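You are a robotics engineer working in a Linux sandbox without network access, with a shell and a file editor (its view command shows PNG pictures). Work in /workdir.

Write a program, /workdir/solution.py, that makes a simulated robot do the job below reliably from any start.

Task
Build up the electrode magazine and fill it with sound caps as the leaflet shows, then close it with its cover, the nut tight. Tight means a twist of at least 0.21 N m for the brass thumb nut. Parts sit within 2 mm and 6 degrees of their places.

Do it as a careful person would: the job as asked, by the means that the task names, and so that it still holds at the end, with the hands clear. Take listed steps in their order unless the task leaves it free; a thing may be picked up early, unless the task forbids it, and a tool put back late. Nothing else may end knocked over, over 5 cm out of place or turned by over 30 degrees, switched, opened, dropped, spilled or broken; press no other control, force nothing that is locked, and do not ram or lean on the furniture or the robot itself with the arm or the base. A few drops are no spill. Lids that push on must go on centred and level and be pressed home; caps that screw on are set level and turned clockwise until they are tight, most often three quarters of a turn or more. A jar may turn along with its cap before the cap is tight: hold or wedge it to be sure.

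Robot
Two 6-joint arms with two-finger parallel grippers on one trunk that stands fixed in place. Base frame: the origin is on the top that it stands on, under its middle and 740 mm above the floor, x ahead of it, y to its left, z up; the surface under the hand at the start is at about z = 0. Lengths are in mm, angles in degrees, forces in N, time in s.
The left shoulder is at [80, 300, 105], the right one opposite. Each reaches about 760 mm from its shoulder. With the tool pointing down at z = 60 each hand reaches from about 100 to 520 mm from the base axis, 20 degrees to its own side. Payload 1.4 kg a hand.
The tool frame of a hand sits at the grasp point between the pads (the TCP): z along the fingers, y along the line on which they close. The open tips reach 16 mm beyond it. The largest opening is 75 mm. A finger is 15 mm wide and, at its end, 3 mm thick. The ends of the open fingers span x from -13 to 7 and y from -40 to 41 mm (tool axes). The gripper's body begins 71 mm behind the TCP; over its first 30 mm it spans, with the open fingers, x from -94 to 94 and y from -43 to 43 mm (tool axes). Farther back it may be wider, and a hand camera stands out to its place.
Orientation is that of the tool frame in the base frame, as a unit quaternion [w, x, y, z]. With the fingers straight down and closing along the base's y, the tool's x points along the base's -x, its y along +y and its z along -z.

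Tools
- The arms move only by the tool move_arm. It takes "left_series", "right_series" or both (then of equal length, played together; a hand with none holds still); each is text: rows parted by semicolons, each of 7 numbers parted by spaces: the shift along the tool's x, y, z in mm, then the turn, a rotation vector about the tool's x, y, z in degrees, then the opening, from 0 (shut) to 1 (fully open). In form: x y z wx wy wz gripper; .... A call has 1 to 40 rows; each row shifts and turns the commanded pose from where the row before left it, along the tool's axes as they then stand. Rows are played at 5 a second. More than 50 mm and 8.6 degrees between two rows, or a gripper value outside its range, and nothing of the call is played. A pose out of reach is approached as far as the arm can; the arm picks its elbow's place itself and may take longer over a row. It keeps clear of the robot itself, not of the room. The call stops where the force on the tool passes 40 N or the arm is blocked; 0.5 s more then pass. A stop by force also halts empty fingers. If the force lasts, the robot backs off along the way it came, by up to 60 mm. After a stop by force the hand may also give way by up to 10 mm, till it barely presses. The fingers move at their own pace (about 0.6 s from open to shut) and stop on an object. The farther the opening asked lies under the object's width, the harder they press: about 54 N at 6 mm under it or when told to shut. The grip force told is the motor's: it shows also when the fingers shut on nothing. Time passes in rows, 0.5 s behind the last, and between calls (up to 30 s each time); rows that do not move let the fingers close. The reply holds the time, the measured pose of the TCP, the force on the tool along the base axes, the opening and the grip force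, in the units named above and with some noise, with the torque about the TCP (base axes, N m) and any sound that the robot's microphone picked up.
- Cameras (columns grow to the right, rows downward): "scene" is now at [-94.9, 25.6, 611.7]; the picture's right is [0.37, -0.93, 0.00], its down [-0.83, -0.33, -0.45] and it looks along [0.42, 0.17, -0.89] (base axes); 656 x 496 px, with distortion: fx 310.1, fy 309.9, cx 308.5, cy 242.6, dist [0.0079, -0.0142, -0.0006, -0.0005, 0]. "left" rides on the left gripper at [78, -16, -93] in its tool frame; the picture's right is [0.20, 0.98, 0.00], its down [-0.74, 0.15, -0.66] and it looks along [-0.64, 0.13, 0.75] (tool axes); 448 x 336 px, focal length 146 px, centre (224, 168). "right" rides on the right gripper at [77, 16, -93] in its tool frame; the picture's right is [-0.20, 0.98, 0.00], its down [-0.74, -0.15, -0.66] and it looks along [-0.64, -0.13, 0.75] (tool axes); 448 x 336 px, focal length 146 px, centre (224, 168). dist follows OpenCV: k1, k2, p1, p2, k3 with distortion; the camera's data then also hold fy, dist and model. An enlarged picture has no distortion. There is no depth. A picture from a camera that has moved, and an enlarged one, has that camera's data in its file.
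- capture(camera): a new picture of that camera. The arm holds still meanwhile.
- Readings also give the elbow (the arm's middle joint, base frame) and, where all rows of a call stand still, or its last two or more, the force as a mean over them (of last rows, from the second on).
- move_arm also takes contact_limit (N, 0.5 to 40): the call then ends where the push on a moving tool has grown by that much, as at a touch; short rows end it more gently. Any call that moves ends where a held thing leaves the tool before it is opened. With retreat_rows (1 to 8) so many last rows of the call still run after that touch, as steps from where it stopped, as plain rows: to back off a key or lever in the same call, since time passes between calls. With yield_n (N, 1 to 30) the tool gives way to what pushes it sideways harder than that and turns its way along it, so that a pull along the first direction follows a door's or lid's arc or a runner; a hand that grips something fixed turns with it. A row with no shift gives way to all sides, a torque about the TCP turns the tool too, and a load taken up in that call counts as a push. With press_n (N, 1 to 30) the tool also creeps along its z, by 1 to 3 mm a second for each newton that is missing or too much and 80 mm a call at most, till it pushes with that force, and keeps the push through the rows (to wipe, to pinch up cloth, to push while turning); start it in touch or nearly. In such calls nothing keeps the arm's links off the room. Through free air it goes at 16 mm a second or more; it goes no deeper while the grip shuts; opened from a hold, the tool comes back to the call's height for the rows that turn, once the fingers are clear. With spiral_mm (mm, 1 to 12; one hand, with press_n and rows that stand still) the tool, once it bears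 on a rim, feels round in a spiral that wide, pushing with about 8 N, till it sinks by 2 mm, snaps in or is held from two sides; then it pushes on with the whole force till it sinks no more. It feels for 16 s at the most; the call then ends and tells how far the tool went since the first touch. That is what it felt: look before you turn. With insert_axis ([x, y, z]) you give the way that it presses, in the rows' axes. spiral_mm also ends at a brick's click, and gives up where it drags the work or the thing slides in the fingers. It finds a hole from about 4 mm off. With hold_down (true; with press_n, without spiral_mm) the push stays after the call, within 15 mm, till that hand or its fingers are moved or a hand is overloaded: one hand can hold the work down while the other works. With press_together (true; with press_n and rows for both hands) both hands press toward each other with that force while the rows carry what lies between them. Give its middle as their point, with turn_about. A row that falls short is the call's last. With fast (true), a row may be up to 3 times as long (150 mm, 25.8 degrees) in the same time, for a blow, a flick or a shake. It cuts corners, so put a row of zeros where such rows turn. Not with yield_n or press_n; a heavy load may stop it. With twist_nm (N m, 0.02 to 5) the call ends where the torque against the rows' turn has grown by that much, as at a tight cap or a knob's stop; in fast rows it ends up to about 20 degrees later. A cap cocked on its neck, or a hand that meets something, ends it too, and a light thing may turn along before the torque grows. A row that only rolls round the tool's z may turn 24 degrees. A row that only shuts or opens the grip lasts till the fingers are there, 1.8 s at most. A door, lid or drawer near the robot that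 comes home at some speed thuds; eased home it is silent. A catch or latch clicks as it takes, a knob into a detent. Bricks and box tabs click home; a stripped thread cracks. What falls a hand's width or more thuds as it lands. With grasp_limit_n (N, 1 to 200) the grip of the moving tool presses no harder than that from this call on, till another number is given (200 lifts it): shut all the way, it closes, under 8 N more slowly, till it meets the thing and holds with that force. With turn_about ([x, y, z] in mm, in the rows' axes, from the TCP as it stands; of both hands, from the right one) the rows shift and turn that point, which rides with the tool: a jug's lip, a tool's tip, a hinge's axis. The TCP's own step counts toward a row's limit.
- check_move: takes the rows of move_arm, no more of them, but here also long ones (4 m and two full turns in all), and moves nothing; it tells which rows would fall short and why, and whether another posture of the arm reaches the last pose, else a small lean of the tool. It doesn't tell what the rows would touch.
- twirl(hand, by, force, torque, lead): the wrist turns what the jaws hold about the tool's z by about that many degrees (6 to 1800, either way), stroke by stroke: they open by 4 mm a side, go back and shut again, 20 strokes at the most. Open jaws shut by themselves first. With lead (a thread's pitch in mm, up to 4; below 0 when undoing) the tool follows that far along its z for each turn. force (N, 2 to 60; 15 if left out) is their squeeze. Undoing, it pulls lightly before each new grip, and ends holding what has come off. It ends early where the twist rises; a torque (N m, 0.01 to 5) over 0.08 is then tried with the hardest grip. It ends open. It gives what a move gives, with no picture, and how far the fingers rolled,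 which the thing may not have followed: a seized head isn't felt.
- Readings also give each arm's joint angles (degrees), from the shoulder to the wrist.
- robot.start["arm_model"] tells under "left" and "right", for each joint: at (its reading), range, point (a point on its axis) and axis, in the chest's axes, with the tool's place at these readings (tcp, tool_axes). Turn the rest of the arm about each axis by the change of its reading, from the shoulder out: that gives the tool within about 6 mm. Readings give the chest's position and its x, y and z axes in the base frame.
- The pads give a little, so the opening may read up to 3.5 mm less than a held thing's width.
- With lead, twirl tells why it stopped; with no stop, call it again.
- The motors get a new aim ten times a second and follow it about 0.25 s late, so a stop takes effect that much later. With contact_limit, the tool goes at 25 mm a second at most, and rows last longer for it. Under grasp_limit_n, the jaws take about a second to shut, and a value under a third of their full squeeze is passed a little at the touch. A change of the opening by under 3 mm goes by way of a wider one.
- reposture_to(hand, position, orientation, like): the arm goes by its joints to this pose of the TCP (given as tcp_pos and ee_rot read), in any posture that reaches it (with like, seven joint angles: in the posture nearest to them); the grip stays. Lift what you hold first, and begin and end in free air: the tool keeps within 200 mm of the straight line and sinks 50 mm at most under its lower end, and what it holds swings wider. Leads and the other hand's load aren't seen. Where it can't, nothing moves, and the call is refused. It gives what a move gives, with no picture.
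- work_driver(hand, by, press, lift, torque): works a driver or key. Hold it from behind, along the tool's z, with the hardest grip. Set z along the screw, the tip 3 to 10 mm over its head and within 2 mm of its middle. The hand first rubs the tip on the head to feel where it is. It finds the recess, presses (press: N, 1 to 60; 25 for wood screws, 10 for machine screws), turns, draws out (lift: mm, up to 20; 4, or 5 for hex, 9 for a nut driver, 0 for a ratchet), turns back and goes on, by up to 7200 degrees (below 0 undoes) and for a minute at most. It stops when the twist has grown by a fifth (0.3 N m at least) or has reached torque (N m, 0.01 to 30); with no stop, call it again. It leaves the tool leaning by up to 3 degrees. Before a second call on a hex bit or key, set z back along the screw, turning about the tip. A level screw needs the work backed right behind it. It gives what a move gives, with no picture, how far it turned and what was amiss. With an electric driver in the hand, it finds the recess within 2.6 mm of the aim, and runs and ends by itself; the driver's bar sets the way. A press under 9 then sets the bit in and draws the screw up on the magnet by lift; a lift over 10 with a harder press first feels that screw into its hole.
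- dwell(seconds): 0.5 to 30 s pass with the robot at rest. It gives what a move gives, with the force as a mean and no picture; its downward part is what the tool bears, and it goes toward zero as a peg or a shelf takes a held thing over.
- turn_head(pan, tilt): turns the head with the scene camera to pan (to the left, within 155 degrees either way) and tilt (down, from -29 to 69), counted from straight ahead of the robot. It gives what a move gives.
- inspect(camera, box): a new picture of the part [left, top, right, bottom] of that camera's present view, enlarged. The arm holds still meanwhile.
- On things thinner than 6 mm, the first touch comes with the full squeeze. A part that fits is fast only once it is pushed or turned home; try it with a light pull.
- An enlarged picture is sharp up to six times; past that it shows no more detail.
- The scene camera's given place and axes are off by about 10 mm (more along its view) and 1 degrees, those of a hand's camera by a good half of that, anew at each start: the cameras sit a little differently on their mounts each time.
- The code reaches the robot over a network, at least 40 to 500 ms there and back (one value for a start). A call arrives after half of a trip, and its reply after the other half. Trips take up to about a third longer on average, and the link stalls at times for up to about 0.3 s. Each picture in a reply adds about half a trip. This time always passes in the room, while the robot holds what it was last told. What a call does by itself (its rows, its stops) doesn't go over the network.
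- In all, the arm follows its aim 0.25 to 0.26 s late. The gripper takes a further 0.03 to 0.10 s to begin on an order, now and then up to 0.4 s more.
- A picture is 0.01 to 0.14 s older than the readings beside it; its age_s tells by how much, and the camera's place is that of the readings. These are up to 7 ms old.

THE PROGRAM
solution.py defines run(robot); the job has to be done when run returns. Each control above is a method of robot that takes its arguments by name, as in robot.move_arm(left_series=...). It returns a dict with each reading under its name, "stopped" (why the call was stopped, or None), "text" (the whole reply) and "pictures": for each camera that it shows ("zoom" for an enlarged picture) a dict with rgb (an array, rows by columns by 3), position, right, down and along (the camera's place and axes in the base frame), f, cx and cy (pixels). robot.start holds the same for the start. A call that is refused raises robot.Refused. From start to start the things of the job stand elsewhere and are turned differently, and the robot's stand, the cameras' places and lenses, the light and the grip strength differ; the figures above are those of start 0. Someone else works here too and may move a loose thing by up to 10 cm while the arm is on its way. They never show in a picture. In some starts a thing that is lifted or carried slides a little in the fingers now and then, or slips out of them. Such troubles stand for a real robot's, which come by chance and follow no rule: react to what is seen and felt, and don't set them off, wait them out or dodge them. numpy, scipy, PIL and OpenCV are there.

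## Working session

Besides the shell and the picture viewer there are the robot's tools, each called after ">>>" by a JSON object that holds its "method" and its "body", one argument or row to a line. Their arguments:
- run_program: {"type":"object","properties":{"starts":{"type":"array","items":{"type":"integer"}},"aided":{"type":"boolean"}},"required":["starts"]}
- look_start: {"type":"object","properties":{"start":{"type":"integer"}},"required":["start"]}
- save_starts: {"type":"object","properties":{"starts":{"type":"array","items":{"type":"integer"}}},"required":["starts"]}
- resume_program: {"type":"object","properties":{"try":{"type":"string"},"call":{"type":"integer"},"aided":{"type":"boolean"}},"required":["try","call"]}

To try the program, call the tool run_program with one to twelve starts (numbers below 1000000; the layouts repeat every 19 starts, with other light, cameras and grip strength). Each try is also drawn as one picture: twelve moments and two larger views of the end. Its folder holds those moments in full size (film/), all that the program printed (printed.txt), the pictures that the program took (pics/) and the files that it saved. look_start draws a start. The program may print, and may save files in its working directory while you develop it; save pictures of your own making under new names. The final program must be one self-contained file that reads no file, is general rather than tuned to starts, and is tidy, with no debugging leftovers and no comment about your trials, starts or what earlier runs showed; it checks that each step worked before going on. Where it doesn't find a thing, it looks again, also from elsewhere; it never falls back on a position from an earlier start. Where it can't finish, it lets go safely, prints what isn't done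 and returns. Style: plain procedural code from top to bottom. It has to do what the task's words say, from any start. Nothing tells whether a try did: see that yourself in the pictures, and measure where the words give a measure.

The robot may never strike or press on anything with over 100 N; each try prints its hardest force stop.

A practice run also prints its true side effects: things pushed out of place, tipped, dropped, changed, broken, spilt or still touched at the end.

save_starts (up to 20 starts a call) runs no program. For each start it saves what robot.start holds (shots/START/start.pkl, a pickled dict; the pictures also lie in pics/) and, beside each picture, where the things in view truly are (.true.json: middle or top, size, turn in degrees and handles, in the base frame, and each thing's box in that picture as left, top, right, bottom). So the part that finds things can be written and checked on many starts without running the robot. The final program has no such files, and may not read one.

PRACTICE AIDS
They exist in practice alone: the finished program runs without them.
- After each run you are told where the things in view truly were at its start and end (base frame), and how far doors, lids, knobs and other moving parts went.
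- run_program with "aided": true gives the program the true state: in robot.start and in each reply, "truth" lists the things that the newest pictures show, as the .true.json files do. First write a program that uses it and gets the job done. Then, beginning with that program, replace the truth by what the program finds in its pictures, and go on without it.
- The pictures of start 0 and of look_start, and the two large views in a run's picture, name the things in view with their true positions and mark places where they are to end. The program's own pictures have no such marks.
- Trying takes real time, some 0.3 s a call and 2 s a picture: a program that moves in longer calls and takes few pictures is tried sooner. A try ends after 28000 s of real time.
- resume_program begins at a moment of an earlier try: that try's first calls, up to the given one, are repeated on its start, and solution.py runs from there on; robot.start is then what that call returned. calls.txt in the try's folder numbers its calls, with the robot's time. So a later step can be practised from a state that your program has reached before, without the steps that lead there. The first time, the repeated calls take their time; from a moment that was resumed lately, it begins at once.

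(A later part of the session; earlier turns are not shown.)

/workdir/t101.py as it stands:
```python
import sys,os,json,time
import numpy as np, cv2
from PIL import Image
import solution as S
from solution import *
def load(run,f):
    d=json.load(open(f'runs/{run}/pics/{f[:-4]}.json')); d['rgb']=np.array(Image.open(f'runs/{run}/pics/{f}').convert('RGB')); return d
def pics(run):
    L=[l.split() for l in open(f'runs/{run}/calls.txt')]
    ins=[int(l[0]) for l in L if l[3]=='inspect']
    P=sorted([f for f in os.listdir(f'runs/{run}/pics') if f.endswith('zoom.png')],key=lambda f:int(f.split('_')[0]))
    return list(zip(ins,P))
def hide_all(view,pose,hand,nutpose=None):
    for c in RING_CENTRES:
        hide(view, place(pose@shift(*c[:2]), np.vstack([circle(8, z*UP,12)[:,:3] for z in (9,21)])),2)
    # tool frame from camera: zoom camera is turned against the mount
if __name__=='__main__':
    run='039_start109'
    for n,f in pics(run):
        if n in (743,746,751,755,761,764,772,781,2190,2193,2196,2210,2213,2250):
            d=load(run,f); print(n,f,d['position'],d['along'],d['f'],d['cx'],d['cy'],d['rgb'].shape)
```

View /workdir/runs/042_start121/film.png

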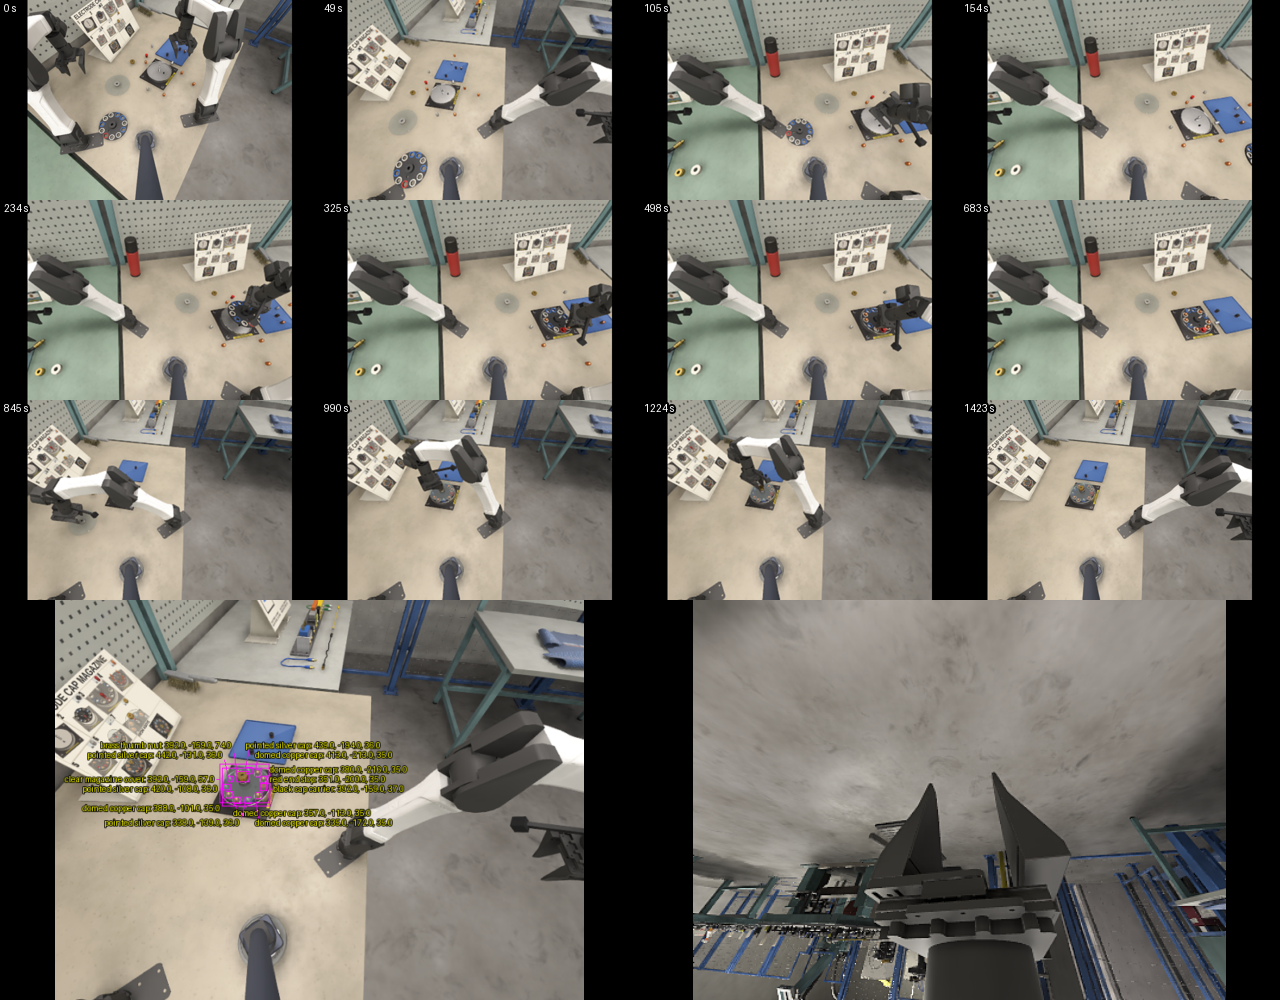

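```bash
cd /workdir && cat > t111.py <<'E'
from t101 import pics
from PIL import Image, ImageDraw
sel=[]
for run,a,b,k in (('042_start121',870,895,5),('042_start121',1100,1125,1),('042_start121',95,117,6),('042_start114',148,166,6)):
    sel+=[(run,n,f) for n,f in pics(run) if a<=n<=b][-k:] if run!='042_start114' else [(run,n,f) for n,f in pics(run) if a<=n<=b][:k]
w=260; im=Image.new('RGB',(6*w,3*200))
for k,(run,n,f) in enumerate(sel):
    p=Image.open(f'runs/{run}/pics/{f}').convert('RGB'); p.thumbnail((w,200)); ImageDraw.Draw(p).text((2,2),f'{run[-3:]} {n}',fill=(255,0,0)); im.paste(p,((k%6)*w,(k//6)*200))
im.save('pics/a.png')
E
python t111.py
```

```text
(no output)
```

View /workdir/pics/a.png

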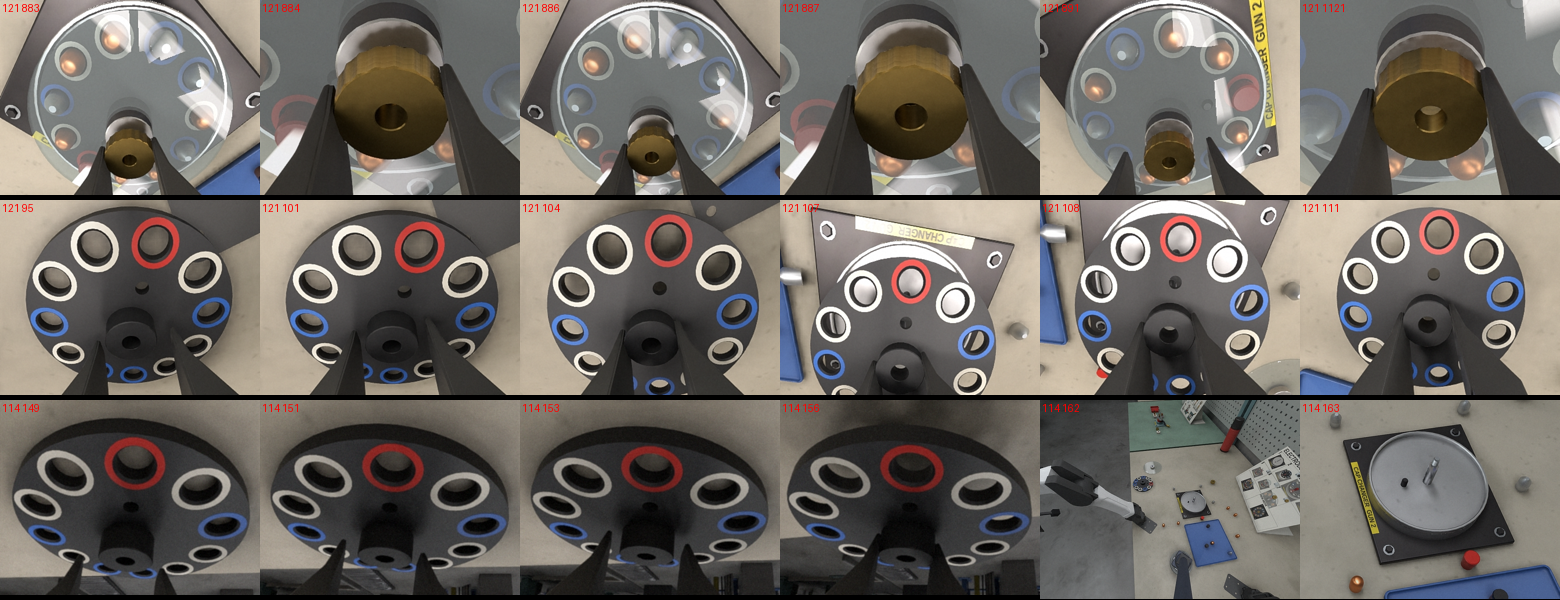

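View /workdir/runs/042_start114/film.png

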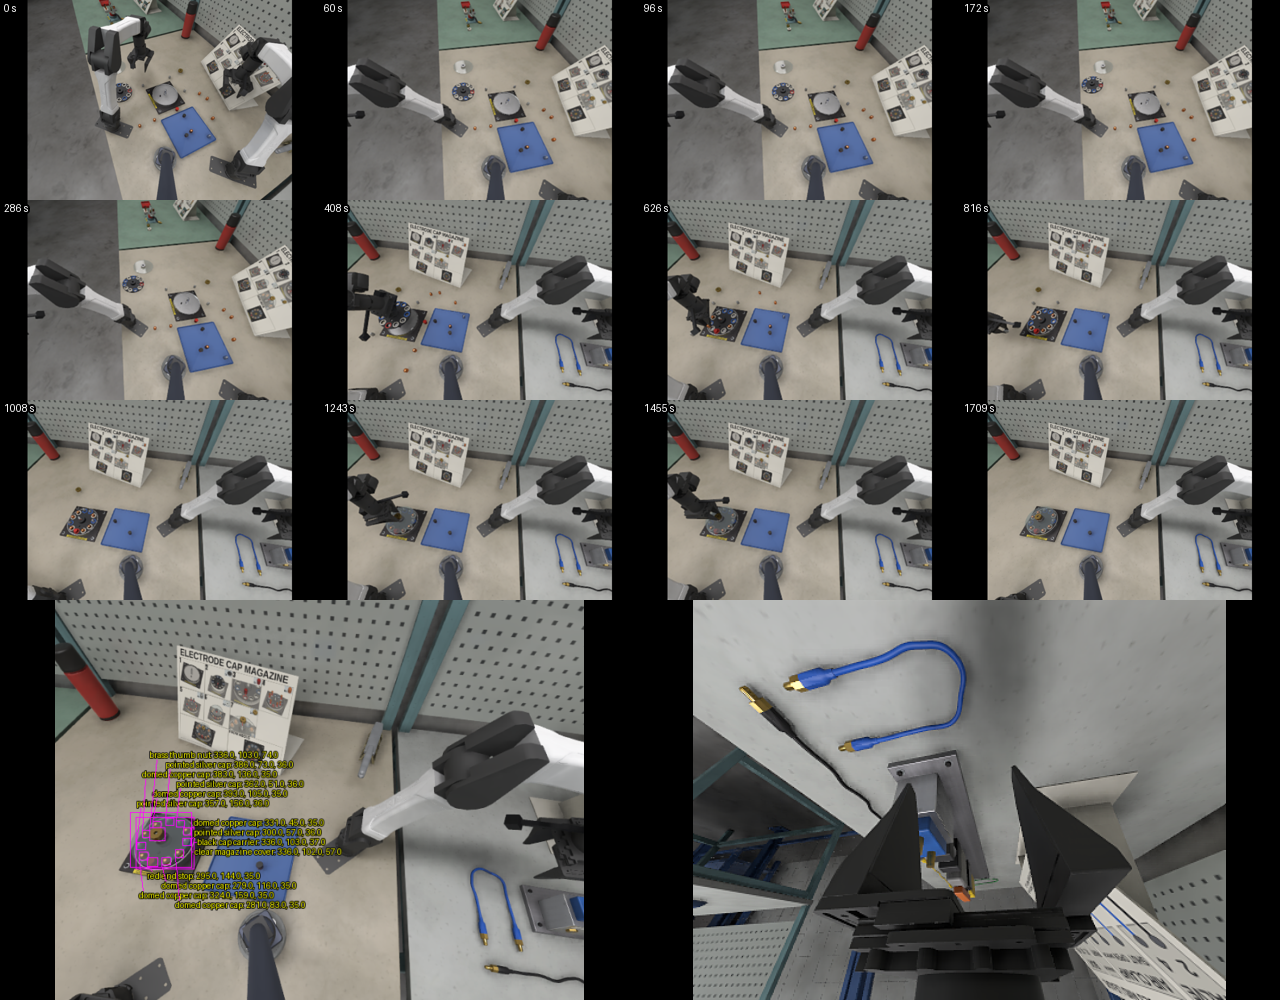

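```bash
cd /workdir && ls -la solution.py && python3 -c "import ast;ast.parse(open('solution.py').read());print('ok')" && grep -nE "open\(|pickle|np\.load|imread|truth" solution.py | head; wc -l solution.py
```

```text
-rw-r--r-- 1 agent agent 104036 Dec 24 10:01 solution.py
ok
2099 solution.py
```

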